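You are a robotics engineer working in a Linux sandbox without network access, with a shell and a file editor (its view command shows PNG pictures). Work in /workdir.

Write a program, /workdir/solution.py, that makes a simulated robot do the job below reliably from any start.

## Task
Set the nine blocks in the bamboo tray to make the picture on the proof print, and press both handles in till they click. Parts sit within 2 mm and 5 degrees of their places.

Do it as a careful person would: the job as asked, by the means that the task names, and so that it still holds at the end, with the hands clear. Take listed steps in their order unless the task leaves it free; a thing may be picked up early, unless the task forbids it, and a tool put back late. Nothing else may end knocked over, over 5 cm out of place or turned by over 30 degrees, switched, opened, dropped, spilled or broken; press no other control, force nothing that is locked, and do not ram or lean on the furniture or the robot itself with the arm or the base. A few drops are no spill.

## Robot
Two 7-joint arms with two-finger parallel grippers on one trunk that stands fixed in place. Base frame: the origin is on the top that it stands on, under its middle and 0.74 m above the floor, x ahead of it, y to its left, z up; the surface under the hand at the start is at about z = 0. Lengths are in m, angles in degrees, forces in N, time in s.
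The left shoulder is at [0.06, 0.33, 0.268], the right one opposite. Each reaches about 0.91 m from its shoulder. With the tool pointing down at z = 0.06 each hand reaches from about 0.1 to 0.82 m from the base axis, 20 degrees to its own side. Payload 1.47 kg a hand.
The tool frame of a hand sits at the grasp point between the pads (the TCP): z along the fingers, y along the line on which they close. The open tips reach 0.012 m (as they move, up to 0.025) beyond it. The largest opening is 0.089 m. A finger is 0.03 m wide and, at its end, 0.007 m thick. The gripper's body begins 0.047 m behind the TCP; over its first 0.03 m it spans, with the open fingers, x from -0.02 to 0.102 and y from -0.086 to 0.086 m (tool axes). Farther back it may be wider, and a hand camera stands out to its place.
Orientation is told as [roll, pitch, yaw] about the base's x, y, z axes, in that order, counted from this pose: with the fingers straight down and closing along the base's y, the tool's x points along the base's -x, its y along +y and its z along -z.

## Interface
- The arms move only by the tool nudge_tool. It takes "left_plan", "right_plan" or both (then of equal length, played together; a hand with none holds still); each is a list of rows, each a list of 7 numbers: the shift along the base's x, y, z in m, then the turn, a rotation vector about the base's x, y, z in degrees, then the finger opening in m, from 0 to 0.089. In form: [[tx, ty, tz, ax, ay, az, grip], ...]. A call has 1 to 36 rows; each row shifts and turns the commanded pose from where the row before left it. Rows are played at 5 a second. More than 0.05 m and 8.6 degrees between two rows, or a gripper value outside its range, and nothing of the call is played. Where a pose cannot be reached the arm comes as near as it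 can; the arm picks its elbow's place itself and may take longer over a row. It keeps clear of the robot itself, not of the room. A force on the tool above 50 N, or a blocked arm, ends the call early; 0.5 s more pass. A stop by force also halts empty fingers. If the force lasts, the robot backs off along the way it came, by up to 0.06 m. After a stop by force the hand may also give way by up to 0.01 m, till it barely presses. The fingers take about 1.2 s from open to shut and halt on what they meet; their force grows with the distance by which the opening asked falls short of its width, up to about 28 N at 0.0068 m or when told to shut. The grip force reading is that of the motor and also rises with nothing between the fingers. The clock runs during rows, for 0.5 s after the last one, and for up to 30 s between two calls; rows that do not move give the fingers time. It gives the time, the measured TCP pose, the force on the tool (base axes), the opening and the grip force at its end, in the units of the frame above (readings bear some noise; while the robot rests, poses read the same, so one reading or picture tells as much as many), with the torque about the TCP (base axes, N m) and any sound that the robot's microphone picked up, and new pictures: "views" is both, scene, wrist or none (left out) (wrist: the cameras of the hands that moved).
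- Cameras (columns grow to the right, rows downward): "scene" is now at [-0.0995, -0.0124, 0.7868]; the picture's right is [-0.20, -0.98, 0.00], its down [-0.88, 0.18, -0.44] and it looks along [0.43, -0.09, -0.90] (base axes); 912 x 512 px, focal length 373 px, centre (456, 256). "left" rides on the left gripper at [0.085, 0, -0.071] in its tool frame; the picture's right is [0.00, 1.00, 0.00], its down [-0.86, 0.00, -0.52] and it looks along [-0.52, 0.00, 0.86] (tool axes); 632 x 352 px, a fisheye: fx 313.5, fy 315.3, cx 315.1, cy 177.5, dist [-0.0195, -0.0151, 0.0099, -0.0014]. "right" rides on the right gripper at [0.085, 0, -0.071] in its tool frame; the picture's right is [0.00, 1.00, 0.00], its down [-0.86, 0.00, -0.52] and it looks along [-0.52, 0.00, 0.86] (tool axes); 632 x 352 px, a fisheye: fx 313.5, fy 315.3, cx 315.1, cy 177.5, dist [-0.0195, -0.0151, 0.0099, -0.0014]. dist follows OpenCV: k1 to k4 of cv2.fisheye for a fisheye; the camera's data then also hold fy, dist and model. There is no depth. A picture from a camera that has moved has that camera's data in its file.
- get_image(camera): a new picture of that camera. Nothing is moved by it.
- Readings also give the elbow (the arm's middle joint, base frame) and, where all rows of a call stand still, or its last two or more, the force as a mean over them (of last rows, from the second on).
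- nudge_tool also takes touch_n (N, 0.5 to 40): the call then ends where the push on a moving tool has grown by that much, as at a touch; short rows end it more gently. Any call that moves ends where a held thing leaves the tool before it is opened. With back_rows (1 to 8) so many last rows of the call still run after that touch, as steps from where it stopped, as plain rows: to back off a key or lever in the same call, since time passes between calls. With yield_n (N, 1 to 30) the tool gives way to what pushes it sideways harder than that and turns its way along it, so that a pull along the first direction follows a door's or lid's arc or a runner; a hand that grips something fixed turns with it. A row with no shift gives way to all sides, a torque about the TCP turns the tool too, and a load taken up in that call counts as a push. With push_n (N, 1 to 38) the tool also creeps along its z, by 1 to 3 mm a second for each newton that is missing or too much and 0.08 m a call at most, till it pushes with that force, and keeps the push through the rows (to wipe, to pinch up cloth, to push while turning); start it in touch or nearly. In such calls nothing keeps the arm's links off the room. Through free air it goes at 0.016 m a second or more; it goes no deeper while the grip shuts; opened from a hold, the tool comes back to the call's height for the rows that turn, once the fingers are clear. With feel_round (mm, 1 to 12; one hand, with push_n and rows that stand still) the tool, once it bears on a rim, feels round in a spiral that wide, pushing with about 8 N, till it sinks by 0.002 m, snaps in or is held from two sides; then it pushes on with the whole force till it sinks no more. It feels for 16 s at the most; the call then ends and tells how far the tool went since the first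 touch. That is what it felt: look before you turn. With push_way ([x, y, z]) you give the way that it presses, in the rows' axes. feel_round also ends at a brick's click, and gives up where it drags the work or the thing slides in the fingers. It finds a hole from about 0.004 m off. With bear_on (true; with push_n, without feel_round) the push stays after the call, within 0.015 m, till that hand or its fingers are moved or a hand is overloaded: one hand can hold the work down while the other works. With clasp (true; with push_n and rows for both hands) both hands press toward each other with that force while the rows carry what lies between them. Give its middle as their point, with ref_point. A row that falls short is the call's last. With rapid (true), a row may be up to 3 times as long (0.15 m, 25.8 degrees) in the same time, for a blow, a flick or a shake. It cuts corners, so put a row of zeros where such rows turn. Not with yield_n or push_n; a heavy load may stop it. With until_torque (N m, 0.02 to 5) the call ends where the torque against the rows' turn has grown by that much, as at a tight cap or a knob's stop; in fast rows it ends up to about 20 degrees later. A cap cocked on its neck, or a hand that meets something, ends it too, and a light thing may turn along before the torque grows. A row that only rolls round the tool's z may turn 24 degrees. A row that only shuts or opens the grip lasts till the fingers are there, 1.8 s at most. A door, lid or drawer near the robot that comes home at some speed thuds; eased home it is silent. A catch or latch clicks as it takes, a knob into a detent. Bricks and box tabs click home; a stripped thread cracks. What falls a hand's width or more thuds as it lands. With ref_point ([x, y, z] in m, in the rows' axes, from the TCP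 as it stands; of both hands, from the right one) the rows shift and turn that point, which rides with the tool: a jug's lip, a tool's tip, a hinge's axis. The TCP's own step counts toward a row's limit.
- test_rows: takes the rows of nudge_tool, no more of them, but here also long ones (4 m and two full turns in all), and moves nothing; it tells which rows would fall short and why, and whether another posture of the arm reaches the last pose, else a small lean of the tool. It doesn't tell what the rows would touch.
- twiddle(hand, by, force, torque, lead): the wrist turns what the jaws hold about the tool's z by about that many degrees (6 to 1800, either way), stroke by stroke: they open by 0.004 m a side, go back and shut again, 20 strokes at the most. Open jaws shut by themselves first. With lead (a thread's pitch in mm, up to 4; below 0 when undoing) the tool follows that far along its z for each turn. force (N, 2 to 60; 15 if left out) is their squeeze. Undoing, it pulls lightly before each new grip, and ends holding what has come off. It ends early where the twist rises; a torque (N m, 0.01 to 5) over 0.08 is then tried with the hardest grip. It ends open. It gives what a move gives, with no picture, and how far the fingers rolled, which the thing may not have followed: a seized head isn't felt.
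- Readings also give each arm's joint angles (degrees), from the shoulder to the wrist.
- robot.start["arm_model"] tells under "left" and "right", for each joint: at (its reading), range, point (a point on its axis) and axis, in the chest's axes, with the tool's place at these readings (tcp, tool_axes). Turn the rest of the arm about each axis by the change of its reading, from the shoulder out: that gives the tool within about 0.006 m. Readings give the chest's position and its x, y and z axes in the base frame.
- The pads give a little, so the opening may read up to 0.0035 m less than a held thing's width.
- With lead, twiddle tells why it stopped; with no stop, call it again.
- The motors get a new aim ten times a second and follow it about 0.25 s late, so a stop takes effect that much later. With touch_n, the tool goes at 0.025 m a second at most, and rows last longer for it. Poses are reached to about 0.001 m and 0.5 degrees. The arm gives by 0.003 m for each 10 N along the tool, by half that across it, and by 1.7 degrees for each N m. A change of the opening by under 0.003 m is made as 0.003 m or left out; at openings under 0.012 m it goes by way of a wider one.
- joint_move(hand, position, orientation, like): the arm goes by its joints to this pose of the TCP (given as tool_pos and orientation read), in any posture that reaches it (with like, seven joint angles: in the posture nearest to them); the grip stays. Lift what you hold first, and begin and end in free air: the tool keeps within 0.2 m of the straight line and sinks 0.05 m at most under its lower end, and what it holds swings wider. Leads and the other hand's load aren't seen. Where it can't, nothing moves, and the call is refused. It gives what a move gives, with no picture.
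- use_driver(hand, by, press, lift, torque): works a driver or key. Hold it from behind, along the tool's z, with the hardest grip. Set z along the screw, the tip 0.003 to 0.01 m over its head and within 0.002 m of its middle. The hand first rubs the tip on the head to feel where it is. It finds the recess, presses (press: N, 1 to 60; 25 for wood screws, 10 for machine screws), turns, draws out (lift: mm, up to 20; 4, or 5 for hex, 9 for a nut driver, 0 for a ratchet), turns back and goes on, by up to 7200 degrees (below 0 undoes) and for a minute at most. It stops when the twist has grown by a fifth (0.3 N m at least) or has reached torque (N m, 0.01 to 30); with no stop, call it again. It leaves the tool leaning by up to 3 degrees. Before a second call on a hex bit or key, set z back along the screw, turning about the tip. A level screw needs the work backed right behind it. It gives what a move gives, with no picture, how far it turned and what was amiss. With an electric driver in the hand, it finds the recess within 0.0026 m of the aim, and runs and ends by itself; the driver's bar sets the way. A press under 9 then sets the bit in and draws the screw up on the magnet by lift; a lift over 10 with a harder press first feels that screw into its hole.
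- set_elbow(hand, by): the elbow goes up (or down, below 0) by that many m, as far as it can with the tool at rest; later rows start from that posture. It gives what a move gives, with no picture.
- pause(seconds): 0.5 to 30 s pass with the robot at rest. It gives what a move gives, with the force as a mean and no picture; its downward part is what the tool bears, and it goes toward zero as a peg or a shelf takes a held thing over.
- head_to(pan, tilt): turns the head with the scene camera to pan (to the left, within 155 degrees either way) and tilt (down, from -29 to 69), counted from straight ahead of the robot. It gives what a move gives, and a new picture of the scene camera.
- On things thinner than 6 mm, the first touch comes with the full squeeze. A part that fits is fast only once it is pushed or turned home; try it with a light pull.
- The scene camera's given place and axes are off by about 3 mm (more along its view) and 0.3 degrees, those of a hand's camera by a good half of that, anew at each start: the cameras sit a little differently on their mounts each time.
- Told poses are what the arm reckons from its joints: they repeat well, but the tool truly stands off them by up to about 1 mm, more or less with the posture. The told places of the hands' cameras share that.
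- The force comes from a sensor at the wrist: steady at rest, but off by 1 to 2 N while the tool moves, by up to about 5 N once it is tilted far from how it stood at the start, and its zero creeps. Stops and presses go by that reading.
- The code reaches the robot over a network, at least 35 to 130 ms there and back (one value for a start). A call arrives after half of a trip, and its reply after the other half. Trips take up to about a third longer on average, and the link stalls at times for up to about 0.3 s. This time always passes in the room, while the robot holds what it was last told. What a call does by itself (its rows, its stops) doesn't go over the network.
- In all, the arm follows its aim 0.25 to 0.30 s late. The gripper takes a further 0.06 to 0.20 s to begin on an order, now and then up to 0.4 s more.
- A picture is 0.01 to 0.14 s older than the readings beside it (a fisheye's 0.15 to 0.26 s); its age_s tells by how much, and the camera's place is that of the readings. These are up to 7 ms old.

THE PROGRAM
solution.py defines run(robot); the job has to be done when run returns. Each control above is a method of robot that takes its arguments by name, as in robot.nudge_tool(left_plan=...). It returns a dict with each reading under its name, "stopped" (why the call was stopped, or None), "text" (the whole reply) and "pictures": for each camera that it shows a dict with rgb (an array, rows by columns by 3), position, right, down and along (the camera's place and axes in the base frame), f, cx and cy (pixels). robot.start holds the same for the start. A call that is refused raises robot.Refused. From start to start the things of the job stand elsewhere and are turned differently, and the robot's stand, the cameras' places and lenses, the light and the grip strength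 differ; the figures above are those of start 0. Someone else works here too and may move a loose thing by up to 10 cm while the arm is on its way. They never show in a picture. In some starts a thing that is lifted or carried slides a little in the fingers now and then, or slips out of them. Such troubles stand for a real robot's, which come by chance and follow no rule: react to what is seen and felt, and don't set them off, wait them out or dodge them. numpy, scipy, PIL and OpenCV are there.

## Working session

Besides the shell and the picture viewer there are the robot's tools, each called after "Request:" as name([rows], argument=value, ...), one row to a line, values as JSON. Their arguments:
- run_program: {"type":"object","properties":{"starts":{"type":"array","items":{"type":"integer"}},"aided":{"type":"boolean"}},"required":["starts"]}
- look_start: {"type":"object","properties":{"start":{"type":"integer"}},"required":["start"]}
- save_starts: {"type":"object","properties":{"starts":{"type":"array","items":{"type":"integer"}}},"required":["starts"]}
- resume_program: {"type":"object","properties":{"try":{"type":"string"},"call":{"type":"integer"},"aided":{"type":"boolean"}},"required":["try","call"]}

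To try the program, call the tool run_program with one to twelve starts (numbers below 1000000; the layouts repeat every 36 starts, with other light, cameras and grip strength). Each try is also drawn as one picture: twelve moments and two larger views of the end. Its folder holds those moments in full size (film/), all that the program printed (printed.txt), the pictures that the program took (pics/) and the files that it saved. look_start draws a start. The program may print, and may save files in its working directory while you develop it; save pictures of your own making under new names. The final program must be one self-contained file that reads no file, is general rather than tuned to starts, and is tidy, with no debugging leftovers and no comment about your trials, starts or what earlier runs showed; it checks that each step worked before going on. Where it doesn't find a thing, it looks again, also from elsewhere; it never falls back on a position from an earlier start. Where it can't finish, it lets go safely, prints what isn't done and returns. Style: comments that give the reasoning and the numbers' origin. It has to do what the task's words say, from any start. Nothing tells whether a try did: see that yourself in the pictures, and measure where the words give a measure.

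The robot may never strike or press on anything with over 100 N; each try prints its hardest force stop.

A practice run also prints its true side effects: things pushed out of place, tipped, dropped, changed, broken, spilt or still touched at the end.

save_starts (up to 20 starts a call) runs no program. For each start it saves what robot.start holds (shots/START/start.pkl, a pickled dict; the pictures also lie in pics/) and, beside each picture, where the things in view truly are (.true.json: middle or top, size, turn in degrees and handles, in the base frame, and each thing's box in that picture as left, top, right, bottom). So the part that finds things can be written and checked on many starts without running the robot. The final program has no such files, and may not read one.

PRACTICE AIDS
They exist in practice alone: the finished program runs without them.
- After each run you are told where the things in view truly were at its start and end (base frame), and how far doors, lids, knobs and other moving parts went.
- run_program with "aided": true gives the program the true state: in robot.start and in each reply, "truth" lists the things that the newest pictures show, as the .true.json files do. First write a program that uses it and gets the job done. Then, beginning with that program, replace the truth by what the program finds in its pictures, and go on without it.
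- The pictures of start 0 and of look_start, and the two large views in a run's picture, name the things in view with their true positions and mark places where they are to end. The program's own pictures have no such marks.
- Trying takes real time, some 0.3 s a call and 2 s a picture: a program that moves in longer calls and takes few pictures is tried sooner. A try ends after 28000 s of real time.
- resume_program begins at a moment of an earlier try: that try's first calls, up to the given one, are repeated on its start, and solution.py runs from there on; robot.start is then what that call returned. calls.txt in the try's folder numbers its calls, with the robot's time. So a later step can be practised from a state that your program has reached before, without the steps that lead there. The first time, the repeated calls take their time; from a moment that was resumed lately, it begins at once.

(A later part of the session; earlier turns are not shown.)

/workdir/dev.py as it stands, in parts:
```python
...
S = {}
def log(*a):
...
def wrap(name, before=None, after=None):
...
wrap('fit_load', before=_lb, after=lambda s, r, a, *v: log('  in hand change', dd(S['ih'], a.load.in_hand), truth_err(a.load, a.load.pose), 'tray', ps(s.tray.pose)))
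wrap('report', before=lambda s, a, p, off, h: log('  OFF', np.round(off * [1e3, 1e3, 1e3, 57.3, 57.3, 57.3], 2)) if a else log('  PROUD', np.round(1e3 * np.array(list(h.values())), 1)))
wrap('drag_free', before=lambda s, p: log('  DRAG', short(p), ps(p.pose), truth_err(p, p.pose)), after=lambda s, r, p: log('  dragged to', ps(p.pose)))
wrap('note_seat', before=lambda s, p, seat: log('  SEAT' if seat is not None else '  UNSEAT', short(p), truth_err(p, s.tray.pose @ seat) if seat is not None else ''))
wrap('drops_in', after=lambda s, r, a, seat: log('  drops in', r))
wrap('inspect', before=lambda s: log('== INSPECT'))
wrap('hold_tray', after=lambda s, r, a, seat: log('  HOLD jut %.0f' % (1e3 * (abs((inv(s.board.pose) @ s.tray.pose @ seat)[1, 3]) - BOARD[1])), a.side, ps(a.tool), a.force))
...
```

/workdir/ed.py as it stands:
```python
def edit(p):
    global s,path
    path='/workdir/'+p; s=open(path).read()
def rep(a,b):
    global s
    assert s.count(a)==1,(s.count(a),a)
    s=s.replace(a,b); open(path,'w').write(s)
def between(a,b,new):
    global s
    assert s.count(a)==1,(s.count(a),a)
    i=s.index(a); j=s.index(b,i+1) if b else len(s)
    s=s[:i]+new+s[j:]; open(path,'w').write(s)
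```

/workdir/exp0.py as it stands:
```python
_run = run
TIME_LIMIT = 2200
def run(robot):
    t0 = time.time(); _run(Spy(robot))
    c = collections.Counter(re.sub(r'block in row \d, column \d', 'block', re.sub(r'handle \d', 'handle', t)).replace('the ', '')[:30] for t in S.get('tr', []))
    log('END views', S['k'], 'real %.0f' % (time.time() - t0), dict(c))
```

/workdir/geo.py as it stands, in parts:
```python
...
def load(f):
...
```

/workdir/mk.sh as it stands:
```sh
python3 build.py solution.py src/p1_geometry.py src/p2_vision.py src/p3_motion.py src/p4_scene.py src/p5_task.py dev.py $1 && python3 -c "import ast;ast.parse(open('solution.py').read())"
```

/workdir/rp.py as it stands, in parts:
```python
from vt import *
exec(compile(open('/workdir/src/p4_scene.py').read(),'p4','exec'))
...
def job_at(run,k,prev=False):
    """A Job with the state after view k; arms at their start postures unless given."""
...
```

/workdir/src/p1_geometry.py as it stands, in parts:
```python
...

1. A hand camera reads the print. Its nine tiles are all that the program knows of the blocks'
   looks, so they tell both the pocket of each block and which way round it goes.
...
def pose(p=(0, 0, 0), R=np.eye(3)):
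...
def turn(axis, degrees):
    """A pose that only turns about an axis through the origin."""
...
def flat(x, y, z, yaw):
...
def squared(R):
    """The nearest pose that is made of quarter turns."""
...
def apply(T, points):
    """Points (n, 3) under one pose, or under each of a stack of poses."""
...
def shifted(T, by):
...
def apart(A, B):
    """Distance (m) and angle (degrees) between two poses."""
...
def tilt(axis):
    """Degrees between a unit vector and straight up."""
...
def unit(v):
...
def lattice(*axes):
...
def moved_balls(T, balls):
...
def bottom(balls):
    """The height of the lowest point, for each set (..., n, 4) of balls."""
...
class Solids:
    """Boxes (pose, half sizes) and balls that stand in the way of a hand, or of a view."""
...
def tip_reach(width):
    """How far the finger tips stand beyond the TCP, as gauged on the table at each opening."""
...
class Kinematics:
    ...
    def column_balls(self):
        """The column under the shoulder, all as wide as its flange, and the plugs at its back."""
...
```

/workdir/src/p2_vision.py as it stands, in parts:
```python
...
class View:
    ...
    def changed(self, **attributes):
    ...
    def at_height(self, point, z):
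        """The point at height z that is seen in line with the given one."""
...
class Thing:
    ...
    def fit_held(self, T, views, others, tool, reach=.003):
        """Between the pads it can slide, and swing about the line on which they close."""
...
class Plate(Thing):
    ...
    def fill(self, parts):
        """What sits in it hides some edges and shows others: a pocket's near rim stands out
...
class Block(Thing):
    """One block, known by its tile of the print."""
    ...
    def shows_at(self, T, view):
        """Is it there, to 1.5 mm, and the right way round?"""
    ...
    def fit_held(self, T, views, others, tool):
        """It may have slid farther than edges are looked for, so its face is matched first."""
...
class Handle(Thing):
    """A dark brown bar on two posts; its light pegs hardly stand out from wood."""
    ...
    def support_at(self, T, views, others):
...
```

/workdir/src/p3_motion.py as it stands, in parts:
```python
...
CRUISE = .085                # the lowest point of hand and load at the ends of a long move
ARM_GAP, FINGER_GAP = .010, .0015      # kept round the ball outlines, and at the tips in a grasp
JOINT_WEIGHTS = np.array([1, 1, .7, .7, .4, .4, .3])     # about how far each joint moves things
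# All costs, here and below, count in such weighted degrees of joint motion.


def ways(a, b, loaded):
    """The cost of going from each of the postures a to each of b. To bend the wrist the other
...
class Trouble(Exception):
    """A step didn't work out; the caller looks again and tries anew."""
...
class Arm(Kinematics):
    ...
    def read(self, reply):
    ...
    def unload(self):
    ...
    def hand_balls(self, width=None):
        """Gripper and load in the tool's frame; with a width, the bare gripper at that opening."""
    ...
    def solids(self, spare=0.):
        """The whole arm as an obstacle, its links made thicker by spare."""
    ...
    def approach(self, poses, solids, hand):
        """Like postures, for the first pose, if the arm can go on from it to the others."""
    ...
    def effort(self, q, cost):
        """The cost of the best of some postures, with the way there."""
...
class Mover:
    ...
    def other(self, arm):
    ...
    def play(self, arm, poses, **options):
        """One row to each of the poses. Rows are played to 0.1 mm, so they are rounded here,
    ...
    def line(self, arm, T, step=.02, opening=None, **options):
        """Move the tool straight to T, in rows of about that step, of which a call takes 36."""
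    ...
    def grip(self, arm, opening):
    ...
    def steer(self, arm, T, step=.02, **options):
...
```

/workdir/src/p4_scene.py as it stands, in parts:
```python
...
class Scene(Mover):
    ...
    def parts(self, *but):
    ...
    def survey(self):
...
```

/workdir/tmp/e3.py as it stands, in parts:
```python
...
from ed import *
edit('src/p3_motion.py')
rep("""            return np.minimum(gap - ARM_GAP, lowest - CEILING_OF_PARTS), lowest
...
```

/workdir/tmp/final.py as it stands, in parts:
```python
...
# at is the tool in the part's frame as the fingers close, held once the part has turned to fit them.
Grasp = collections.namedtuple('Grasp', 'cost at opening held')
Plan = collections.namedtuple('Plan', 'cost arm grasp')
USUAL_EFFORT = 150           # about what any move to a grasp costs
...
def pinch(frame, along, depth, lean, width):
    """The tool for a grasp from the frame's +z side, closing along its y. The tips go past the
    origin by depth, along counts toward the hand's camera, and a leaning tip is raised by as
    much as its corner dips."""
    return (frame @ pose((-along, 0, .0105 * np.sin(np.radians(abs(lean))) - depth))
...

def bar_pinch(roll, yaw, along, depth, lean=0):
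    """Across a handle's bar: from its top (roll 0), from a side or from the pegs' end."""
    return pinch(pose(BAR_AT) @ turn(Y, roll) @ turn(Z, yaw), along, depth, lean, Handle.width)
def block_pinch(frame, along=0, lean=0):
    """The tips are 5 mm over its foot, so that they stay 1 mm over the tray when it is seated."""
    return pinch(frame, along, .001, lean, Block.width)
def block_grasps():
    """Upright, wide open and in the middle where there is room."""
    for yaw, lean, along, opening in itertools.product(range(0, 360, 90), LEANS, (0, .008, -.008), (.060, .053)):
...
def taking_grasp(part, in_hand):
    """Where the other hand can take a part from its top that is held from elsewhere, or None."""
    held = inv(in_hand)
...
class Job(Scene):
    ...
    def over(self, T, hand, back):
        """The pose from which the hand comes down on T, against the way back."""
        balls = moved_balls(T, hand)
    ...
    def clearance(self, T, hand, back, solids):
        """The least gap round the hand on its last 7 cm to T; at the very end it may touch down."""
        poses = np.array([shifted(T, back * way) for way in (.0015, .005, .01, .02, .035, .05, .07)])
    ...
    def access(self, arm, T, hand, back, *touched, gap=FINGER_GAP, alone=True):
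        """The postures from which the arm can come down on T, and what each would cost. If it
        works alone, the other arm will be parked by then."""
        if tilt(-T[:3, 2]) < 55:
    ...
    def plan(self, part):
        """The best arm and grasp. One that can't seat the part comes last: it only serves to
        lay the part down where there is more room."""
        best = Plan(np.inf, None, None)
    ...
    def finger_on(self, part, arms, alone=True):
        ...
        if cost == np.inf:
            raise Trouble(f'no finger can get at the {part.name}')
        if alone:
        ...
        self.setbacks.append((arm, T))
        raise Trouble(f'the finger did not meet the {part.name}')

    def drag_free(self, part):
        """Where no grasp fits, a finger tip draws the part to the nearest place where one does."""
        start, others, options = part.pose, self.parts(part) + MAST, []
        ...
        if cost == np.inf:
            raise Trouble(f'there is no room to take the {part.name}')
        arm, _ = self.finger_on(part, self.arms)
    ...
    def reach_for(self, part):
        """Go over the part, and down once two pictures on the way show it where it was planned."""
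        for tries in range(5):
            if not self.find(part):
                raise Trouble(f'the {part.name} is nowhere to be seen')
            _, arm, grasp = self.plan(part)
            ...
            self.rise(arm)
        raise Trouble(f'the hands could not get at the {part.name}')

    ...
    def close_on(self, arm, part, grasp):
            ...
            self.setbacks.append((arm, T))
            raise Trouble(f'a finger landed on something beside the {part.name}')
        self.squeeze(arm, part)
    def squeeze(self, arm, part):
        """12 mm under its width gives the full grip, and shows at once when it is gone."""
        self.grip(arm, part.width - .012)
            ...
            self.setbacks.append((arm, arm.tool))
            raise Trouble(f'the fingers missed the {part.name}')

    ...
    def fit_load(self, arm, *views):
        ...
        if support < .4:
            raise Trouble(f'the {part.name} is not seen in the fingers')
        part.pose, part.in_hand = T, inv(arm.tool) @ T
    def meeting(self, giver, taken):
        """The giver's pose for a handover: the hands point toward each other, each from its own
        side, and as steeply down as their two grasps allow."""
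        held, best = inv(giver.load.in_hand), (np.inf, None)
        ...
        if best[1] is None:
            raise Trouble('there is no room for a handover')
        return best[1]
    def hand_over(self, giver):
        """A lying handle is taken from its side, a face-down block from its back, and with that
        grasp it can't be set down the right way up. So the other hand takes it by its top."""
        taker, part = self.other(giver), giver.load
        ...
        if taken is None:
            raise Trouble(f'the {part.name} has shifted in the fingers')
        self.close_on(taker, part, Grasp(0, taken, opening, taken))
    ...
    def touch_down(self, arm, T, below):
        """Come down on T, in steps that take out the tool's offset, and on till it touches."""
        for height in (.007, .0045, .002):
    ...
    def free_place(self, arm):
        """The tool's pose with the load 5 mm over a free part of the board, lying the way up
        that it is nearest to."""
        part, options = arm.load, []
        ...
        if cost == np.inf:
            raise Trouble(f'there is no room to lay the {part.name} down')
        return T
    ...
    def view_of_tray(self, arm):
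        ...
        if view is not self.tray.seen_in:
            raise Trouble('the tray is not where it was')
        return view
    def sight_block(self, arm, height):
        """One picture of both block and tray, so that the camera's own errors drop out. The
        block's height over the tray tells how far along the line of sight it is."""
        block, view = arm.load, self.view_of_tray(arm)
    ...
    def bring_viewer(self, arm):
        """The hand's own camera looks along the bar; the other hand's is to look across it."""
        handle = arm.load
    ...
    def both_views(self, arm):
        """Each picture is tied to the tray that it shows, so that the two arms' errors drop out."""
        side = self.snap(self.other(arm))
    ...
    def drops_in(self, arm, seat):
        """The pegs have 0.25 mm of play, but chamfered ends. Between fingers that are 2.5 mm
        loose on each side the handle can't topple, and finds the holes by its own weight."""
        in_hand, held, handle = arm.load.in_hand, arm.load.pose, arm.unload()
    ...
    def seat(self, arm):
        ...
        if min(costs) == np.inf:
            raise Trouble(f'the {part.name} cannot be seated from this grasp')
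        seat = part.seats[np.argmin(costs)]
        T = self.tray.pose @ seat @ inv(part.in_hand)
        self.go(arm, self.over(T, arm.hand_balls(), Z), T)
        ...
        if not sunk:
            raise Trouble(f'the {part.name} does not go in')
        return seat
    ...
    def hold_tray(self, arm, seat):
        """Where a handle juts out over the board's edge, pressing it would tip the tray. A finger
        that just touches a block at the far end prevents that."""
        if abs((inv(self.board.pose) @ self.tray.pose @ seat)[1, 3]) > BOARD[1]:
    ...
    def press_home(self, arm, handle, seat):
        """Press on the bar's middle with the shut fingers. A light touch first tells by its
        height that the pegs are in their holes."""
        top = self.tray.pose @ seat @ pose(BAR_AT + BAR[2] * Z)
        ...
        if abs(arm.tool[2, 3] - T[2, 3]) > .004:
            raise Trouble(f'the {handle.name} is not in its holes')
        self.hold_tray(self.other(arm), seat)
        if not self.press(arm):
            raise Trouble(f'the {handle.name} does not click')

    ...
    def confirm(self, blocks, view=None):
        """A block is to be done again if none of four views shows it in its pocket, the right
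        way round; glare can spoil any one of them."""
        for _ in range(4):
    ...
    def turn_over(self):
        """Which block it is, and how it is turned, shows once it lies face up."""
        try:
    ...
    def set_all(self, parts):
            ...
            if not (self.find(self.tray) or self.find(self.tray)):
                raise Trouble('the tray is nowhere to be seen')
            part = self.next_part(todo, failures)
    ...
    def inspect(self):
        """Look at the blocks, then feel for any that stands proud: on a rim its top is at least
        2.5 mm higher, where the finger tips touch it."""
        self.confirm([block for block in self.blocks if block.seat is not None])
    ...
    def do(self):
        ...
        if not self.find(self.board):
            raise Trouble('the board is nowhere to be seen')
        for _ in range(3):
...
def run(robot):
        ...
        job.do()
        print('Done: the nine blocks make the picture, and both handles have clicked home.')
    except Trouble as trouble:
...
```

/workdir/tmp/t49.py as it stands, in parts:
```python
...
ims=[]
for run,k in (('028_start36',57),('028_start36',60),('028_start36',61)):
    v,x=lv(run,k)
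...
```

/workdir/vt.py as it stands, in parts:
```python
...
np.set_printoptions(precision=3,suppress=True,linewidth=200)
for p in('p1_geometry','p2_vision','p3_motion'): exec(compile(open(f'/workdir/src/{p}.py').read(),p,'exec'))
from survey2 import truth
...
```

```bash
cd /workdir && cat > tmp/e8.py <<'EOF'
import sys; sys.path.insert(0,'.')
from ed import *
edit('src/p3_motion.py')
rep("""# All costs, here and below, count in such weighted degrees of joint motion.

""","""

def cost_of(option):
    \"\"\"Options are tuples that begin with their cost. All costs count in weighted degrees of joint
    motion: each risk is priced at the detour that is worth making to avoid it.\"\"\"
    return option[0]

""")
EOF
python3 tmp/e8.py
cat > src/p5_task.py <<'EOF'
# ------------------------------------------------------------------------------------------
# The job
# ------------------------------------------------------------------------------------------
# at is the tool in the part's frame as the fingers close, held once the part has turned to them.
Grasp = collections.namedtuple('Grasp', 'cost at opening held')
Plan = collections.namedtuple('Plan', 'cost arm grasp')
USUAL_EFFORT = 150           # about what any move to a grasp costs
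PASSING, DETOUR = 200, 1000  # the costs of a handover, and of laying a part down in between
TRIES = 8                    # for each part
TIME_LIMIT = 5400            # s: five times what the job takes
NO_POSTURES = np.zeros((0, 7)), np.zeros(0)
LEANS = (0, 12, -12, 24, -24)            # of the hand, about the line on which its fingers close
# For a handover the two hands, each 30 mm wide, share the bar with 4 mm between them. The one
# that takes a lying handle has a finger between the posts, which are 66 mm apart.
GIVING, TAKING = .015, .019
WHOLE_BAR = .0075            # how far the tips go past the bar's middle in a grasp from its top
LYING_BAR = .0043            # and at one that lies: they then stay 2.7 mm over the ground


def pinch(frame, along, depth, lean, width):
    """The tool for a grasp from the frame's +z side, closing along its y. The tips go past the
    origin by depth, along counts toward the hand's camera, and a leaning tip is raised by as
    much as its corner dips."""
    return (frame @ pose((-along, 0, .0105 * np.sin(np.radians(abs(lean))) - depth))
            @ turn(Y, lean) @ pose(tip_reach(width) * Z, DOWN))


def bar_pinch(roll, yaw, along, depth, lean=0):
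    """Across a handle's bar: from its top (roll 0), from a side or from the pegs' end."""
    return pinch(pose(BAR_AT) @ turn(Y, roll) @ turn(Z, yaw), along, depth, lean, Handle.width)


def block_pinch(frame, along=0, lean=0):
    """The tips are 5 mm over its foot, so that they stay 1 mm over the tray when it is seated."""
    return pinch(frame, along, .001, lean, Block.width)


def block_grasps():
    """Upright, wide open and in the middle where there is room."""
    for yaw, lean, along, opening in itertools.product(
            range(0, 360, 90), LEANS, (0, .008, -.008), (.060, .053)):
        at = block_pinch(turn(Z, yaw), along, lean)
        yield Grasp(8 * abs(lean) + 5000 * abs(along) + 40 * (opening < .058), at, opening, at)


def handle_grasps():
    """A standing handle is taken round its whole bar. At one that lies beside something, the
    hand may come in askew, rolled about the bar, and with its tips less deep."""
    standing = [(0, along, lean, WHOLE_BAR, 0) for along in (TAKING, 0) for lean in LEANS]
    depths = [(LYING_BAR, 0), *itertools.product((LYING_BAR, .0015), (13, -13))]
    lying = [(roll, along, lean, depth, askew) for roll in (90, -90, 180)
             for along, lean in [(GIVING, 0), (-GIVING, 0)] + [(0, lean) for lean in LEANS]
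             for depth, askew in depths]
    openings = {.030: 0, .021: 40}       # and their costs
    for (roll, along, lean, depth, askew), yaw, opening in itertools.product(
            standing + lying, (90, -90), openings):
        cost = 8 * (abs(lean) + abs(askew)) + 5000 * (TAKING - abs(along))
        at, held = (bar_pinch(angle, yaw, along, depth, lean) for angle in (roll + askew, roll))
        yield Grasp(cost + openings[opening] + 100 * (depth < LYING_BAR), at, opening, held)
    # Where its bar lies against something it is taken by a post, 4 mm clear of the bar. That is
    # far from its middle, and dearer than nearly all grasps of the bar.
    for y, roll, yaw, opening in itertools.product((-HOLE_Y, HOLE_Y), (90, -90), (0, 180), openings):
        post = pose((0, y, -.010)) @ turn(Y, roll) @ turn(Z, yaw)
        at = pinch(post, 0, LYING_BAR, 0, Handle.width)
        yield Grasp(200 + openings[opening], at, opening, at)


BLOCK_GRASPS = sorted(block_grasps(), key=cost_of)
HANDLE_GRASPS = sorted(handle_grasps(), key=cost_of)


def taking_grasp(part, in_hand):
    """Where the other hand can take a part from its top that is held from elsewhere, or None."""
    held = inv(in_hand)
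    if isinstance(part, Back) and held[2, 2] < 0:
        return block_pinch(squared(held[:3, :3]) @ turn(Z, 90))
    off_middle, across_bar = abs(held[1, 3]), abs(held[1, 2]) < .2
    if isinstance(part, Handle) and held[2, 2] > -.5 and across_bar and off_middle > GIVING / 2:
        along = TAKING + max(GIVING - off_middle, 0)
        return bar_pinch(0, 90 * np.sign(held[1, 3]), along, WHOLE_BAR)
    return None


def over(T, hand, back=Z):
    """The pose from which the hand comes down on T, against the way back."""
    return shifted(T, back * max(CRUISE - bottom(moved_balls(T, hand)), 0) / back[2])


def clearance(T, hand, back, solids):
    """The least gap round the hand on its last 7 cm to T; at the very end it may touch down."""
    poses = np.array([shifted(T, back * way) for way in (.0015, .005, .01, .02, .035, .05, .07)])
    return solids.gap(moved_balls(poses, hand)).min()


class Job(Scene):
    # -- planning -------------------------------------------------------------------------
    def access(self, arm, T, hand, back, *touched, gap=FINGER_GAP, alone=True):
        """The postures from which the arm can come down on T, and what each would cost. If it
        works alone, the other arm will be parked by then."""
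        if tilt(-T[:3, 2]) < 55:
            room = self.room(arm, alone)
            tall = Solids(room.boxes[1:], np.vstack([room.balls, arm.column_balls()]))
            near = clearance(T, hand, back, TABLE + self.parts(*touched))
            wide = clearance(T, hand, back, tall)
            if near > gap and wide > .006:
                above = over(T, hand, back)
                q, cost = arm.approach([above, T], room, hand)
                return q, (cost + 1e5 * max(.004 - near, 0) + 1e4 * max(.025 - wide, 0)
                           + self.shun(arm, T) + self.shun(arm, above))
        return NO_POSTURES

    def grasp_access(self, arm, part, grasp, gap=FINGER_GAP):
        T, hand = part.pose @ grasp.at, arm.hand_balls(grasp.opening)
        # The tips reach 2.5 mm farther as they close, and must not brush over another part then.
        tips = moved_balls(T @ pose(.0025 * Z), hand[hand[:, 2] > hand[:, 2].max() - .003])
        if self.parts(part, self.tray, self.board).gap(tips) < gap:
            return NO_POSTURES
        return self.access(arm, T, hand, -T[:3, 2], part, gap=gap)

    def seat_access(self, arm, part, in_hand, seat):
        hand = np.vstack([arm.hand_balls(part.release), moved_balls(in_hand, part.outline)])
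        T = self.tray.pose @ seat @ inv(in_hand)
        return self.access(arm, T, hand, Z, part, self.tray, self.board)

    def onward_costs(self, arm, part, in_hand, q):
        """What it will cost to seat the part once it is held like that, from each posture."""
        taken, costs = taking_grasp(part, in_hand), [np.full(len(q), DETOUR)]
        for seat in part.seats:
            if taken is None:
                ends, cost = self.seat_access(arm, part, in_hand, seat)
                extra = np.maximum(ways(q, ends, True) - USUAL_EFFORT, 0)
                costs.append((extra + cost).min(1, initial=np.inf))
            else:
                _, cost = self.seat_access(self.other(arm), part, inv(taken), seat)
                costs.append(np.full(len(q), PASSING + cost.min(initial=np.inf)))
        return np.min(costs, 0)

    def plan(self, part):
        """The best arm and grasp. One that can't seat the part comes last: it only serves to
        lay the part down where there is more room."""
        best = Plan(np.inf, None, None)
        grasps = HANDLE_GRASPS if part in self.handles else BLOCK_GRASPS
        for grasp, arm in itertools.product(grasps, self.arms):
            least = grasp.cost + self.using(arm, part.pose[:3, 3]) + (0 if part.seats else DETOUR)
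            if least + USUAL_EFFORT < best.cost:
                q, cost = self.grasp_access(arm, part, grasp)
                cost = least + np.maximum(cost + ways(arm.q, q, False)[0], USUAL_EFFORT)
                if cost.min(initial=np.inf) < best.cost:
                    cost += self.onward_costs(arm, part, inv(grasp.held), q) if part.seats else 0
                    best = min(best, Plan(cost.min(), arm, grasp), key=cost_of)
        return best

    # -- touching a part ------------------------------------------------------------------
    def finger_plan(self, part, arms, alone=True):
        """The best way to set the shut fingers on the middle of its top: cost, arm, tool pose."""
        top = apply(part.pose, part.heart) + (BAR[0] if part in self.handles else BLOCK[2]) * Z
        along = unit(part.pose[:3, 1] * (1, 1, 0))
        frame, options = pose(top, np.c_[np.cross(along, Z), along, Z]), []
        for arm, yaw, lean in itertools.product(arms, range(0, 360, 90), (0, 25, -25)):
            T = pinch(frame @ turn(Z, yaw), 0, 0, lean, 0)
            cost = arm.effort(*self.access(arm, T, arm.hand_balls(0), Z, part, alone=alone))
            options.append((cost + self.using(arm, top) + 20 * abs(lean), arm, T))
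        return min(options, key=cost_of)

    def finger_on(self, part, arms, alone=True):
        """Set the shut fingers on it, lightly. Returns the arm, and how much too high it met it."""
        cost, arm, T = self.finger_plan(part, arms, alone)
        if cost == np.inf:
            raise Trouble(f'no finger can get at the {part.name}')
        if alone:
            self.park(self.other(arm))
        self.go(arm, over(T, arm.hand_balls(0)), T)
        self.grip(arm, 0)
        # In motion the force reads up to 2 N off, so 3 N is the lightest touch that is sure.
        for height, step, force in ((.009, .015, 6), (-.006, .001, 3)):
            if self.line(arm, shifted(T, height * Z), step, touch_n=force)['stopped']:
                return arm, arm.tool[2, 3] - T[2, 3]
        self.setbacks.append((arm, T))
        raise Trouble(f'the finger did not meet the {part.name}')

    def drag_free(self, part):
        """Where no grasp fits, a finger tip draws the part to the nearest place where one does."""
        start, others, options = part.pose, self.parts(part) + MAST, []
        outline = moved_balls(start, part.outline) + (0, 0, .005, 0)     # low edges don't stop it
        for far, angle in lattice((.003, .02, .045), range(0, 360, 45)):
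            way = apply(turn(Z, angle), far * X)
            gap = min(others.gap(outline + np.r_[share * way, 0]) for share in (.5, 1))
            if gap > min(others.gap(outline), 0) - .001:
                part.pose = shifted(start, way)
                options.append((self.plan(part).cost + 2000 * far, way))
        part.pose = start
        cost, way = min(options, key=cost_of, default=(np.inf, None))
        if cost == np.inf:
            raise Trouble(f'there is no room to take the {part.name}')
        arm, _ = self.finger_on(part, self.arms)
        self.line(arm, shifted(arm.aim, -.0015 * Z))         # some 3 N, for the friction
        self.line(arm, shifted(arm.aim, way), .003, touch_n=12)
        part.pose = shifted(start, way)
        self.rise(arm)

    # -- taking a part --------------------------------------------------------------------
    def reach_for(self, part):
        """Go over the part, and down once two pictures on the way show it where it was planned."""
        for tries in range(5):
            if not self.find(part):
                raise Trouble(f'the {part.name} is nowhere to be seen')
            _, arm, grasp = self.plan(part)
            if arm is None:
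                if tries % 2:        # after a second look
                    self.drag_free(part)
                part.missing, part.blur = True, np.inf
                continue
            T = part.pose @ grasp.at
            try:
                self.park(self.other(arm))
                self.go(arm, over(T, arm.hand_balls(grasp.opening), -T[:3, 2]), T,
                        onward=functools.partial(self.onward_costs, arm, part, inv(grasp.held)))
            except Trouble:
                continue
            self.grip(arm, grasp.opening)
            if self.sees_at(arm, part, grasp):
                self.line(arm, part.pose @ grasp.at @ pose(-.03 * Z), .012)
                if self.sees_at(arm, part, grasp):
                    return arm, grasp
            self.rise(arm)
        raise Trouble(f'the hands could not get at the {part.name}')

    def sees_at(self, arm, part, grasp):
        """Does a new picture show the part so near its place that the grasp can follow it?"""
        planned = part.pose @ grasp.at
        if self.snap(arm) is not part.seen_in:
            self.setbacks.append((arm, planned))
            part.missing = True
            return False
        off, turned = apart(part.pose @ grasp.at, planned)
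        return off < .02 and turned < 15 and len(self.grasp_access(arm, part, grasp, 0)[0]) > 0

    def close_on(self, arm, part, grasp):
        T = part.pose @ grasp.at
        self.line(arm, T @ pose(-.022 * Z))
        self.steer(arm, T, .003, touch_n=4)
        if apart(arm.tool, T)[0] > .003:
            self.setbacks.append((arm, T))
            raise Trouble(f'a finger landed on something beside the {part.name}')
        self.squeeze(arm, part)

    def squeeze(self, arm, part):
        """12 mm under its width gives the full grip, and shows at once when it is gone."""
        self.grip(arm, part.width - .012)
        if abs(arm.width - part.width) > .003:
            self.grip(arm, part.release)
            self.setbacks.append((arm, arm.tool))
            raise Trouble(f'the fingers missed the {part.name}')

    def pick(self, part):
        arm, grasp = self.reach_for(part)
        self.close_on(arm, part, grasp)
        arm.load, part.in_hand = part, inv(grasp.held)
        self.line(arm, arm.aim @ pose(-.015 * Z), .005)
        self.rise(arm)
        return arm

    def fit_load(self, arm, *views):
        """See how the load really sits in the fingers."""
        part = arm.load
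        T, support = part.fit_held(part.pose, views, self.screens(part), arm.tool)
        if support < .4:
            raise Trouble(f'the {part.name} is not seen in the fingers')
        part.pose, part.in_hand = T, inv(arm.tool) @ T

    def meeting(self, giver, taken):
        """The giver's pose for a handover: the hands point toward each other, each from its own
        side, as low over the table and as steeply down as their two grasps allow."""
        held, best = inv(giver.load.in_hand), (np.inf, None)
        across = unit(held[:3, 2] - taken[:3, 2])
        side = unit(np.cross(across, held[:3, 1]))
        frame = pose(R=[side, across, np.cross(side, across)])
        hands = [(arm, at, arm.hand_balls(), self.room(arm, True))
                 for arm, at in ((giver, held), (self.other(giver), taken))]
        for x, y, yaw, roll in lattice((.26, .32, .38), (-.1, 0, .1), (-25, 0, 25), range(0, 360, 45)):
            H = flat(x, y, 0, yaw + 90 + 90 * giver.outward) @ turn(Y, roll) @ frame
            lowest = min(self.lowest(arm, H @ at) for arm, at, _, _ in hands)
            H = shifted(H, (CRUISE + .005 - lowest) * Z)
            cost = 3000 * H[2, 3] + 20 * max(tilt(-(H @ at)[:3, 2]) for _, at, _, _ in hands)
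            for arm, at, hand, room in hands:
                if cost + USUAL_EFFORT < best[0]:
                    T = H @ at
                    cost += arm.effort(*arm.approach([T @ pose(-.07 * Z), T], room, hand))
                    cost += 1e4 * max(.04 - clearance(T, hand, -T[:3, 2], room), 0)
                    cost += self.shun(arm, T)
                else:
                    cost = np.inf
            best = min(best, (cost, H @ held), key=cost_of)
        if best[1] is None:
            raise Trouble('there is no room for a handover')
        return best[1]

    def hand_over(self, giver):
        """A lying handle is taken from its side, a face-down block from its back, and with that
        grasp it can't be set down the right way up. So the other hand takes it by its top."""
        taker, part = self.other(giver), giver.load
        taken, opening = taking_grasp(part, part.in_hand), part.width + .016
        T = self.meeting(giver, taken)
        self.go(giver, T, T @ pose(-.07 * Z))
        self.go(taker, part.pose @ taken @ pose(-.07 * Z), part.pose @ taken)
        self.grip(taker, opening)
        self.fit_load(giver, self.snap(taker))
        taken = taking_grasp(part, part.in_hand)
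        if taken is None:
            raise Trouble(f'the {part.name} has shifted in the fingers')
        self.close_on(taker, part, Grasp(0, taken, opening, taken))
        giver.unload()
        taker.load, part.in_hand = part, inv(taken)
        self.grip(giver, opening)
        self.park(giver)
        return taker

    # -- setting it down ------------------------------------------------------------------
    def touch_down(self, arm, T, below):
        """Come down on T, in steps that take out the tool's offset, and on till it touches."""
        for height in (.007, .0045, .002):
            self.steer(arm, shifted(T, height * Z), .004, touch_n=6)
        self.steer(arm, shifted(T, -below * Z), .001, touch_n=3)

    def free_place(self, arm):
        """The tool's pose with the load 5 mm over a free part of the board, lying the way up
        that it is nearest to, and with 25 mm all round for the fingers that take it up again."""
        part, options = arm.load, []
        upright = squared(DOWN @ part.in_hand[:3, :3])
        outline, others = moved_balls(upright, part.outline), self.parts(part, self.board)
        hand = np.vstack([arm.hand_balls(part.release), moved_balls(part.in_hand, part.outline)])
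        height = BOARD_TOP - HOLDER_TOP - bottom(outline) + .005
        for x, y, yaw in lattice(np.arange(-.57, -.05, .06), (-.05, 0, .05), range(0, 360, 60)):
            place = self.board.pose @ flat(x, y, height, yaw)
            if others.gap(moved_balls(place, outline)) > .025:
                T = place @ upright @ inv(part.in_hand)
                cost = arm.effort(*self.access(arm, T, hand, Z, part))
                options.append((cost + 1000 * abs(place[1, 3]), T))
        cost, T = min(options, key=cost_of, default=(np.inf, None))
        if cost == np.inf:
            raise Trouble(f'there is no room to lay the {part.name} down')
        return T

    def set_aside(self, arm):
        """Lay the load down in a free place, or else the way that it was lifted."""
        for _ in range(3):
            with contextlib.suppress(Trouble):
                self.park(self.other(arm))
                T = self.free_place(arm)
                self.go(arm, over(T, arm.hand_balls()), T)
                down = shifted(arm.aim, -self.lowest(arm) * Z)
                break
        else:
            down = self.lifted(arm, 0)
        self.line(arm, down, .003, touch_n=3)
        self.grip(arm, arm.unload().release)

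    def view_of_tray(self, arm):
        view = self.snap(arm)
        if view is not self.tray.seen_in:
            raise Trouble('the tray is not where it was')
        return view

    def sight_block(self, arm, height):
        """One picture of both block and tray, so that the camera's own errors drop out. The
        block's height over the tray tells how far along the line of sight it is."""
        block, view = arm.load, self.view_of_tray(arm)
        self.fit_load(arm, view)
        seen = bottom(moved_balls(inv(self.tray.pose) @ block.pose, block.outline))
        middle = view.at_height(block.pose[:3, 3], block.pose[2, 3] + height - seen)
        block.pose = pose(middle, block.pose[:3, :3])
        block.in_hand = inv(arm.tool) @ block.pose

    def bring_viewer(self, arm):
        """The hand's own camera looks along the bar; the other hand's is to look across it."""
        handle = arm.load
        points = apply(handle.pose, lattice([0], (-BAR[1], -HOLE_Y, HOLE_Y, BAR[1]), (-.02, 0, .02)))
        for distance, angles in ((.20, (0, 20, -20)), (.24, (0, 25, -25, 50, -50))):
            directions = [(handle.pose @ turn(Z, side + angle) @ turn(Y, lean))[:3, 2]
                          for side in (0, 180) for angle in angles for lean in (42, 52)]
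            if self.aim_camera(points, distance, directions):
                break

    def both_views(self, arm):
        """Each picture is tied to the tray that it shows, so that the two arms' errors drop out."""
        side = self.snap(self.other(arm))
        usable = side is self.tray.seen_in and not self.parked(self.other(arm))
        from_tray = inv(self.tray.pose) @ side.pose
        own = self.view_of_tray(arm)
        return [side.changed(pose=self.tray.pose @ from_tray), own] if usable else [own]

    def sight_handle(self, arm):
        views = self.both_views(arm)
        self.fit_load(arm, views[0])
        self.fit_load(arm, *views)

    def drops_in(self, arm, seat):
        """The pegs have 0.25 mm of play, but chamfered ends. Between fingers that are 2.5 mm
        loose on each side the handle can't topple, and finds the holes by its own weight."""
        in_hand, held, handle = arm.load.in_hand, arm.load.pose, arm.unload()
        self.grip(arm, handle.width + .005)
        views, others = self.both_views(arm), self.screens(handle)
        dropped = self.tray.pose @ pose((PEG_LENGTH - LOOSE_DEPTH) * Z) @ seat
        if handle.support_at(dropped, views, others) > .8 * handle.support_at(held, views, others):
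            handle.pose = dropped
            return True
        self.squeeze(arm, handle)
        arm.load, handle.in_hand, handle.missing = handle, in_hand, False
        return False

    def seat(self, arm):
        """Put the load into its pocket, or its holes, and let go. Returns the seat."""
        part, is_block = arm.load, isinstance(arm.load, Block)
        seats = [seat for seat in part.seats]
        costs = [arm.effort(*self.seat_access(arm, part, part.in_hand, seat)) for seat in seats]
        if min(costs) == np.inf:
            raise Trouble(f'the {part.name} cannot be seated from this grasp')
        seat = seats[np.argmin(costs)]
        T = self.tray.pose @ seat @ inv(part.in_hand)
        self.go(arm, over(T, arm.hand_balls()), T)
        view = self.view_of_tray(arm)
        if is_block:
            self.fit_load(arm, view)
        # It is first set on the rim, 2.5 mm aside: that tells the tool's height when it is not in.
        on_rim = pose(part.depth * Z) @ seat
        T = self.tray.pose @ on_rim @ inv(part.in_hand) @ pose(.0025 * Y)
        self.line(arm, shifted(T, .012 * Z), .01, touch_n=6)
        self.touch_down(arm, T, .007)
        rim = arm.tool[2, 3]
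        if not is_block:
            self.bring_viewer(arm)
        # Should two tries at the sighted place fail, the next ones feel round it, by its play.
        for beside in .0007 * np.array([0 * X, 0 * X, X, -X, Y, -Y]):
            if is_block:
                self.sight_block(arm, arm.tool[2, 3] - rim)
            else:
                self.sight_handle(arm)
            T = self.tray.pose @ on_rim @ inv(part.in_hand) @ pose(beside)
            self.line(arm, shifted(arm.aim, (rim + .005 - arm.tool[2, 3]) * Z))
            self.touch_down(arm, T, part.depth + .003)
            sunk = arm.tool[2, 3] < rim - .6 * part.depth or not is_block and self.drops_in(arm, seat)
            if sunk:
                break
            if arm.tool[2, 3] > rim + .6 * part.depth:       # it has slid down between the fingers
                rim = arm.tool[2, 3]
        if arm.load:
            arm.unload()
        self.grip(arm, part.release)
        self.line(arm, shifted(arm.aim, .03 * Z), .006)
        if not sunk:
            raise Trouble(f'the {part.name} does not go in')
        return seat

    # -- clicking a handle home -----------------------------------------------------------
    def hold_tray(self, arm, seat):
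        """Where a handle juts out over the board's edge, pressing it would tip the tray. A finger
        that just touches a block at the far end prevents that."""
        if abs((inv(self.board.pose) @ self.tray.pose @ seat)[1, 3]) > BOARD[1]:
            far = [self.tiles[row, 0 if seat[0, 3] > 0 else 2] for row in range(3)]
            block = min(far, key=lambda block: cost_of(self.finger_plan(block, [arm], False)))
            with contextlib.suppress(Trouble):
                self.finger_on(block, [arm], False)

    def press(self, arm):
        """Press down till something clicks, and ease off again. A catch takes up to 40 N, and
        the robot stops at 50. The arm gives by 3 to 7 mm for each 10 N, and sideways too. A
        slanted push jams the pegs, so each step of 2 mm also takes back what the tool has
        strayed and what pushes it aside (1.5 mm for each 10 N)."""
        clicks, touch, idle, way = self.clicks, arm.tool[:3, 3], arm.force, 0 * Z
        while self.clicks == clicks:
            push, moved = arm.force - idle, arm.tool[:3, 3] - touch
            if push[2] >= 42 or moved[2] <= -.006 or way[2] < -.04:
                break
            step = (.00015 * push - moved) * (1, 1, 0) - .002 * Z
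            way += step
            if self.line(arm, shifted(arm.aim, step))['stopped']:
                break
        self.line(arm, shifted(arm.aim, .005 * Z - way), .004)
        return self.clicks > clicks

    def press_home(self, arm, handle, seat):
        """Press on the bar's middle with the shut fingers. A light touch first tells by its
        height that the pegs are in their holes: on the rim it would stand 7 mm higher."""
        top = self.tray.pose @ seat @ pose(BAR_AT + BAR[2] * Z)
        T = min((pinch(top @ turn(Z, yaw), 0, 0, 0, 0) for yaw in (90, -90)),
                key=lambda T: apart(T, arm.tool)[1])
        self.line(arm, shifted(T, .02 * Z), opening=0)
        self.grip(arm, 0)
        self.line(arm, shifted(T, -.005 * Z), .002, touch_n=3)
        if abs(arm.tool[2, 3] - T[2, 3]) > .004:
            raise Trouble(f'the {handle.name} is not in its holes')
        self.hold_tray(self.other(arm), seat)
        if not self.press(arm):
            raise Trouble(f'the {handle.name} does not click')

    # -- one part, from where it lies to where it belongs ---------------------------------
    def place(self, part):
        arm = self.pick(part)
        if taking_grasp(part, part.in_hand) is not None:
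            arm = self.hand_over(arm)
        seat = self.seat(arm)
        if isinstance(part, Handle):
            self.press_home(arm, part, seat)
        self.note_seat(part, seat)
        if isinstance(part, Block):
            self.confirm([part], self.snap(arm))
        self.rise(arm)

    def confirm(self, blocks, view=None):
        """A block is to be done again if none of four views shows it in its pocket, the right
        way round; glare can spoil any one of them."""
        for _ in range(4):
            if blocks and self.find(self.tray):
                points = np.vstack([apply(block.pose, block.outline[::9, :3]) for block in blocks])
                view = view or self.look_at(points, .27)
                if view and view is self.tray.seen_in:
                    blocks = [block for block in blocks if not block.shows_at(block.pose, view)]
                view = None
        for block in blocks:
            self.note_seat(block, None)

    def turn_over(self):
        """Which block it is, and how it is turned, shows once it lies face up."""
        try:
            self.set_aside(self.hand_over(self.pick(self.back)))
            self.back.missing = True
        finally:
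            for block in self.blocks:
                if block.missing and self.back.pose is not None:
                    block.pose = pose(self.back.pose[:3, 3])

    def note_seat(self, part, seat):
        part.seat, part.missing = seat, seat is None
        part.pose = part.pose if seat is None else self.tray.pose @ seat
        self.tray.fill([thing for thing in self.things if thing.seat is not None])

    # -- the whole job --------------------------------------------------------------------
    def free_hands(self):
        """Lay down whatever is held, and bring both hands up clear of the parts."""
        for arm in sorted(self.arms, key=lambda arm: arm.load is not None):
            with contextlib.suppress(Slip):
                if arm.load:
                    self.set_aside(arm)
            if arm.width > arm.opening + .003:
                self.grip(arm, min(arm.width + .006, OPEN))
            self.rise(arm)

    def next_part(self, todo, failures):
        """From right to left, so that the arms change over once. A part that costs as much as
        several moves is in a tight place, and waits till those round it are gone."""
        if not self.back.missing and failures[self.back] < TRIES:
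            return self.back
        ready = sorted((part for part in todo if not part.missing),
                       key=lambda part: (failures[part], part.pose[1, 3]))
        cost = functools.cache(lambda part: self.plan(part).cost)
        return next((part for part in ready if cost(part) < 550), None) or min(
            ready, key=lambda part: min(cost(part), 3 * DETOUR) + DETOUR * failures[part],
            default=todo[0])

    def set_all(self, parts):
        failures, sought = collections.Counter(), set()
        while todo := [part for part in parts if part.seat is None and failures[part] < TRIES]:
            if self.time > TIME_LIMIT:
                raise Trouble('it is taking too long')
            # What is missing may lie in the way of the rest, so it is looked for first.
            sought |= {part for part in todo if part not in sought and not self.find(part)}
            if not any(self.find(self.tray) for _ in range(2)):
                raise Trouble('the tray is nowhere to be seen')
            part = self.next_part(todo, failures)
            try:
                if part is self.back:
                    sought.clear()
                    failures[part] += 1
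                    self.turn_over()
                else:
                    failures[part] += TRIES // 2 if part.missing else 1
                    self.place(part)
            except Slip:
                self.free_hands()
            except Trouble:
                self.setbacks += [(arm, arm.tool) for arm in self.arms if not self.parked(arm)]
                self.free_hands()

    def inspect(self):
        """Look at the blocks, then feel for any that stands proud: on a rim its top is at least
        2.5 mm higher, where the finger tips touch it."""
        self.confirm([block for block in self.blocks if block.seat is not None])
        if self.left_over(self.blocks):
            return
        # One hand feels them all, as the two arms' errors differ.
        arm = min(self.arms, key=lambda arm: sum(
            min(cost_of(self.finger_plan(block, [arm])), DETOUR) for block in self.blocks))
        heights = {}
        for block in self.blocks:
            with contextlib.suppress(Trouble):
                _, heights[block] = self.finger_on(block, [arm])
        self.rise(arm)
        for block, height in heights.items():
            if height > np.median(list(heights.values())) + .0017:
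                self.note_seat(block, None)

    @staticmethod
    def left_over(parts):
        return [part.name for part in parts if part.seat is None]

    def do(self):
        self.read_print()
        self.survey()
        if not self.find(self.board):
            raise Trouble('the board is nowhere to be seen')
        for _ in range(3):
            self.set_all(self.blocks)
            self.inspect()
            if not self.left_over(self.blocks):
                self.set_all(self.handles)
                self.inspect()
                if not self.left_over(self.blocks + self.handles):
                    return
        raise Trouble('three rounds of tries were not enough')


def run(robot):
    job = Job(robot)
    try:
        job.do()
        print('Done: the nine blocks make the picture, and both handles have clicked home.')
    except Trouble as trouble:
        blocks = ['the blocks'] if job.unread_tiles() else job.left_over(job.blocks)
        print(f'Not done, as {trouble}. Not in place:', ', '.join(blocks + job.left_over(job.handles)))
    with contextlib.suppress(Trouble):
        job.free_hands()
        for arm in job.arms:
            job.park(arm)
EOF
awk 'length>100{print FILENAME":"FNR": "$0}' src/p[1-5]*.py
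```

```text
src/p5_task.py:62:     for y, roll, yaw, opening in itertools.product((-HOLE_Y, HOLE_Y), (90, -90), (0, 180), openings):
src/p5_task.py:280:         for x, y, yaw, roll in lattice((.26, .32, .38), (-.1, 0, .1), (-25, 0, 25), range(0, 360, 45)):
src/p5_task.py:377:         points = apply(handle.pose, lattice([0], (-BAR[1], -HOLE_Y, HOLE_Y, BAR[1]), (-.02, 0, .02)))
src/p5_task.py:441:             sunk = arm.tool[2, 3] < rim - .6 * part.depth or not is_block and self.drops_in(arm, seat)
src/p5_task.py:629:         print(f'Not done, as {trouble}. Not in place:', ', '.join(blocks + job.left_over(job.handles)))
```

```bash
cd /workdir && cat > tmp/e9.py <<'EOF'
import sys; sys.path.insert(0,'.')
from ed import *
edit('src/p5_task.py')
rep("""    for y, roll, yaw, opening in itertools.product((-HOLE_Y, HOLE_Y), (90, -90), (0, 180), openings):
""","""    for y, roll, yaw, opening in itertools.product(
            (-HOLE_Y, HOLE_Y), (90, -90), (0, 180), openings):
""")
rep("""        for x, y, yaw, roll in lattice((.26, .32, .38), (-.1, 0, .1), (-25, 0, 25), range(0, 360, 45)):
""","""        places = lattice((.26, .32, .38), (-.1, 0, .1), (-25, 0, 25), range(0, 360, 45))
        for x, y, yaw, roll in places:
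""")
rep("""        handle = arm.load
        points = apply(handle.pose, lattice([0], (-BAR[1], -HOLE_Y, HOLE_Y, BAR[1]), (-.02, 0, .02)))
""","""        handle, along = arm.load, (-BAR[1], -HOLE_Y, HOLE_Y, BAR[1])
        points = apply(handle.pose, lattice([0], along, (-.02, 0, .02)))
""")
rep("""        seats = [seat for seat in part.seats]
        costs = [arm.effort(*self.seat_access(arm, part, part.in_hand, seat)) for seat in seats]
""","""        costs = [arm.effort(*self.seat_access(arm, part, part.in_hand, seat))
                 for seat in part.seats]
""")
rep("        seat = seats[np.argmin(costs)]\n","        seat = part.seats[np.argmin(costs)]\n")
rep("""            sunk = arm.tool[2, 3] < rim - .6 * part.depth or not is_block and self.drops_in(arm, seat)
            if sunk:
""","""            sunk = (arm.tool[2, 3] < rim - .6 * part.depth
                    or not is_block and self.drops_in(arm, seat))
            if sunk:
""")
rep("""        blocks = ['the blocks'] if job.unread_tiles() else job.left_over(job.blocks)
        print(f'Not done, as {trouble}. Not in place:', ', '.join(blocks + job.left_over(job.handles)))
""","""        blocks = ['the blocks'] if job.unread_tiles() else job.left_over(job.blocks)
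        print(f'Not done: {trouble}.')
        print('Not in place:', '; '.join(blocks + job.left_over(job.handles)))
""")
edit('dev.py')
between("wrap('report'","wrap('drag_free'","""def _off(s, r, a, *h):
    p = a.load; log('  OFF', min((dd(p.pose, s.tray.pose @ pose(p.depth * Z) @ q) for q in p.seats), key=lambda d: np.abs(d).sum()))
wrap('sight_block', after=_off); wrap('sight_handle', after=_off)
wrap('finger_on', after=lambda s, r, p, *a: S.setdefault('proud', []).append(round(1e3 * r[1], 1)))
""")
rep("wrap('inspect', before=lambda s: log('== INSPECT'))","wrap('inspect', before=lambda s: (log('== INSPECT'), S.update(proud=[])), after=lambda s, r: log('  PROUD', np.array(S['proud'])))")
EOF
python3 tmp/e9.py; awk 'length>100{print FILENAME":"FNR": "$0}' src/p[1-5]*.py
cat > tmp/t50.py <<'EOF'
# old and new sources must study the same views alike, and plan alike
import sys,os,pickle; sys.path.insert(0,'.')
d=sys.argv[1]
src=open('vt.py').read().replace('/workdir/src/','/workdir/'+d+'/')+open('rp.py').read().replace('from vt import *','').replace('/workdir/src/','/workdir/'+d+'/')
exec(src)
out={}
for run,ks in (('028_start36',(4,5,6,9,20,57,69)),('028_start47',(4,7,12,30,66,70))):
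    for k in ks:
        j,v,x,N=job_at(run,k,True); j.table=lattice((0,.5),(-.56,.56))
        j.study(v); j.note_walls(v)
        out[run,k]=[t.pose if t.pose is not None else np.zeros((4,4)) for t in j.things]+[b[0] for b in j.walls.boxes]+[np.full((4,4),t.missing) for t in j.things]
        if k in (9,12):
            for t in (j.blocks[0],j.blocks[4],j.handles[0]):
                if t.pose is not None and not t.missing:
                    p=j.plan(t); out[run,k,t.name]=[np.full((4,4),p.cost),p.grasp.at]
pickle.dump(out,open(f'tmp/cmp_{d}.pkl','wb'))
EOF
export OMP_NUM_THREADS=1; (python3 tmp/t50.py src & python3 tmp/t50.py src_pre_tidy; wait); python3 - <<'EOF'
import pickle,numpy as np
a,b=(pickle.load(open(f'/workdir/tmp/cmp_{d}.pkl','rb')) for d in ('src','src_pre_tidy'))
for k in b: print(k,np.abs(np.array(a[k],float)-np.array(b[k],float)).max())
EOF
```

```text
Traceback (most recent call last):
  File "/workdir/tmp/t50.py", line 15, in <module>
    p=j.plan(t); out[run,k,t.name]=[np.full((4,4),p.cost),p.grasp.at]
                                                          ^^^^^^^^^^
AttributeError: 'NoneType' object has no attribute 'at'
Traceback (most recent call last):
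  File "/workdir/tmp/t50.py", line 15, in <module>
    p=j.plan(t); out[run,k,t.name]=[np.full((4,4),p.cost),p.grasp.at]
                                                          ^^^^^^^^^^
AttributeError: 'NoneType' object has no attribute 'at'
Traceback (most recent call last):
  File "<stdin>", line 2, in <module>
  File "<stdin>", line 2, in <genexpr>
FileNotFoundError: [Errno 2] No such file or directory: '/workdir/tmp/cmp_src.pkl'
```

```bash
cd /workdir && sed -i 's/\[np.full((4,4),p.cost),p.grasp.at\]/[np.full((4,4),min(p.cost,1e6)),p.grasp.at if p.grasp else np.eye(4)]/' tmp/t50.py; export OMP_NUM_THREADS=1; (python3 tmp/t50.py src & python3 tmp/t50.py src_pre_tidy; wait); python3 - <<'EOF'
import pickle,numpy as np
a,b=(pickle.load(open(f'/workdir/tmp/cmp_{d}.pkl','rb')) for d in ('src','src_pre_tidy'))
for k in b: print(k,np.abs(np.array(a[k],float)-np.array(b[k],float)).max(), b[k][0][0,0] if len(k)==3 else '')
EOF
```

```text
('028_start36', 4) 0.0 
('028_start36', 5) 0.0 
('028_start36', 6) 0.0 
('028_start36', 9) 0.0 
('028_start36', 9, 'block in row 1, column 1') 0.0 350.66345814555604
('028_start36', 9, 'block in row 2, column 2') 0.0 606.9232174129925
('028_start36', 9, 'handle 1') 0.0 1000000.0
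('028_start36', 20) 0.0 
('028_start36', 57) 0.0 
('028_start36', 69) 0.0 
('028_start47', 4) 0.0 
('028_start47', 7) 0.0 
('028_start47', 12) 0.0 
('028_start47', 12, 'block in row 1, column 1') 0.0 343.3123361356115
('028_start47', 12, 'block in row 2, column 2') 0.0 601.6768944141638
('028_start47', 12, 'handle 1') 0.0 1100.8530984423096
('028_start47', 30) 0.0 
('028_start47', 66) 0.0 
('028_start47', 70) 0.0 
```

```bash
cd /workdir && sh mk.sh exp0.py && wc -l solution.py
```

```text
2441 solution.py
```

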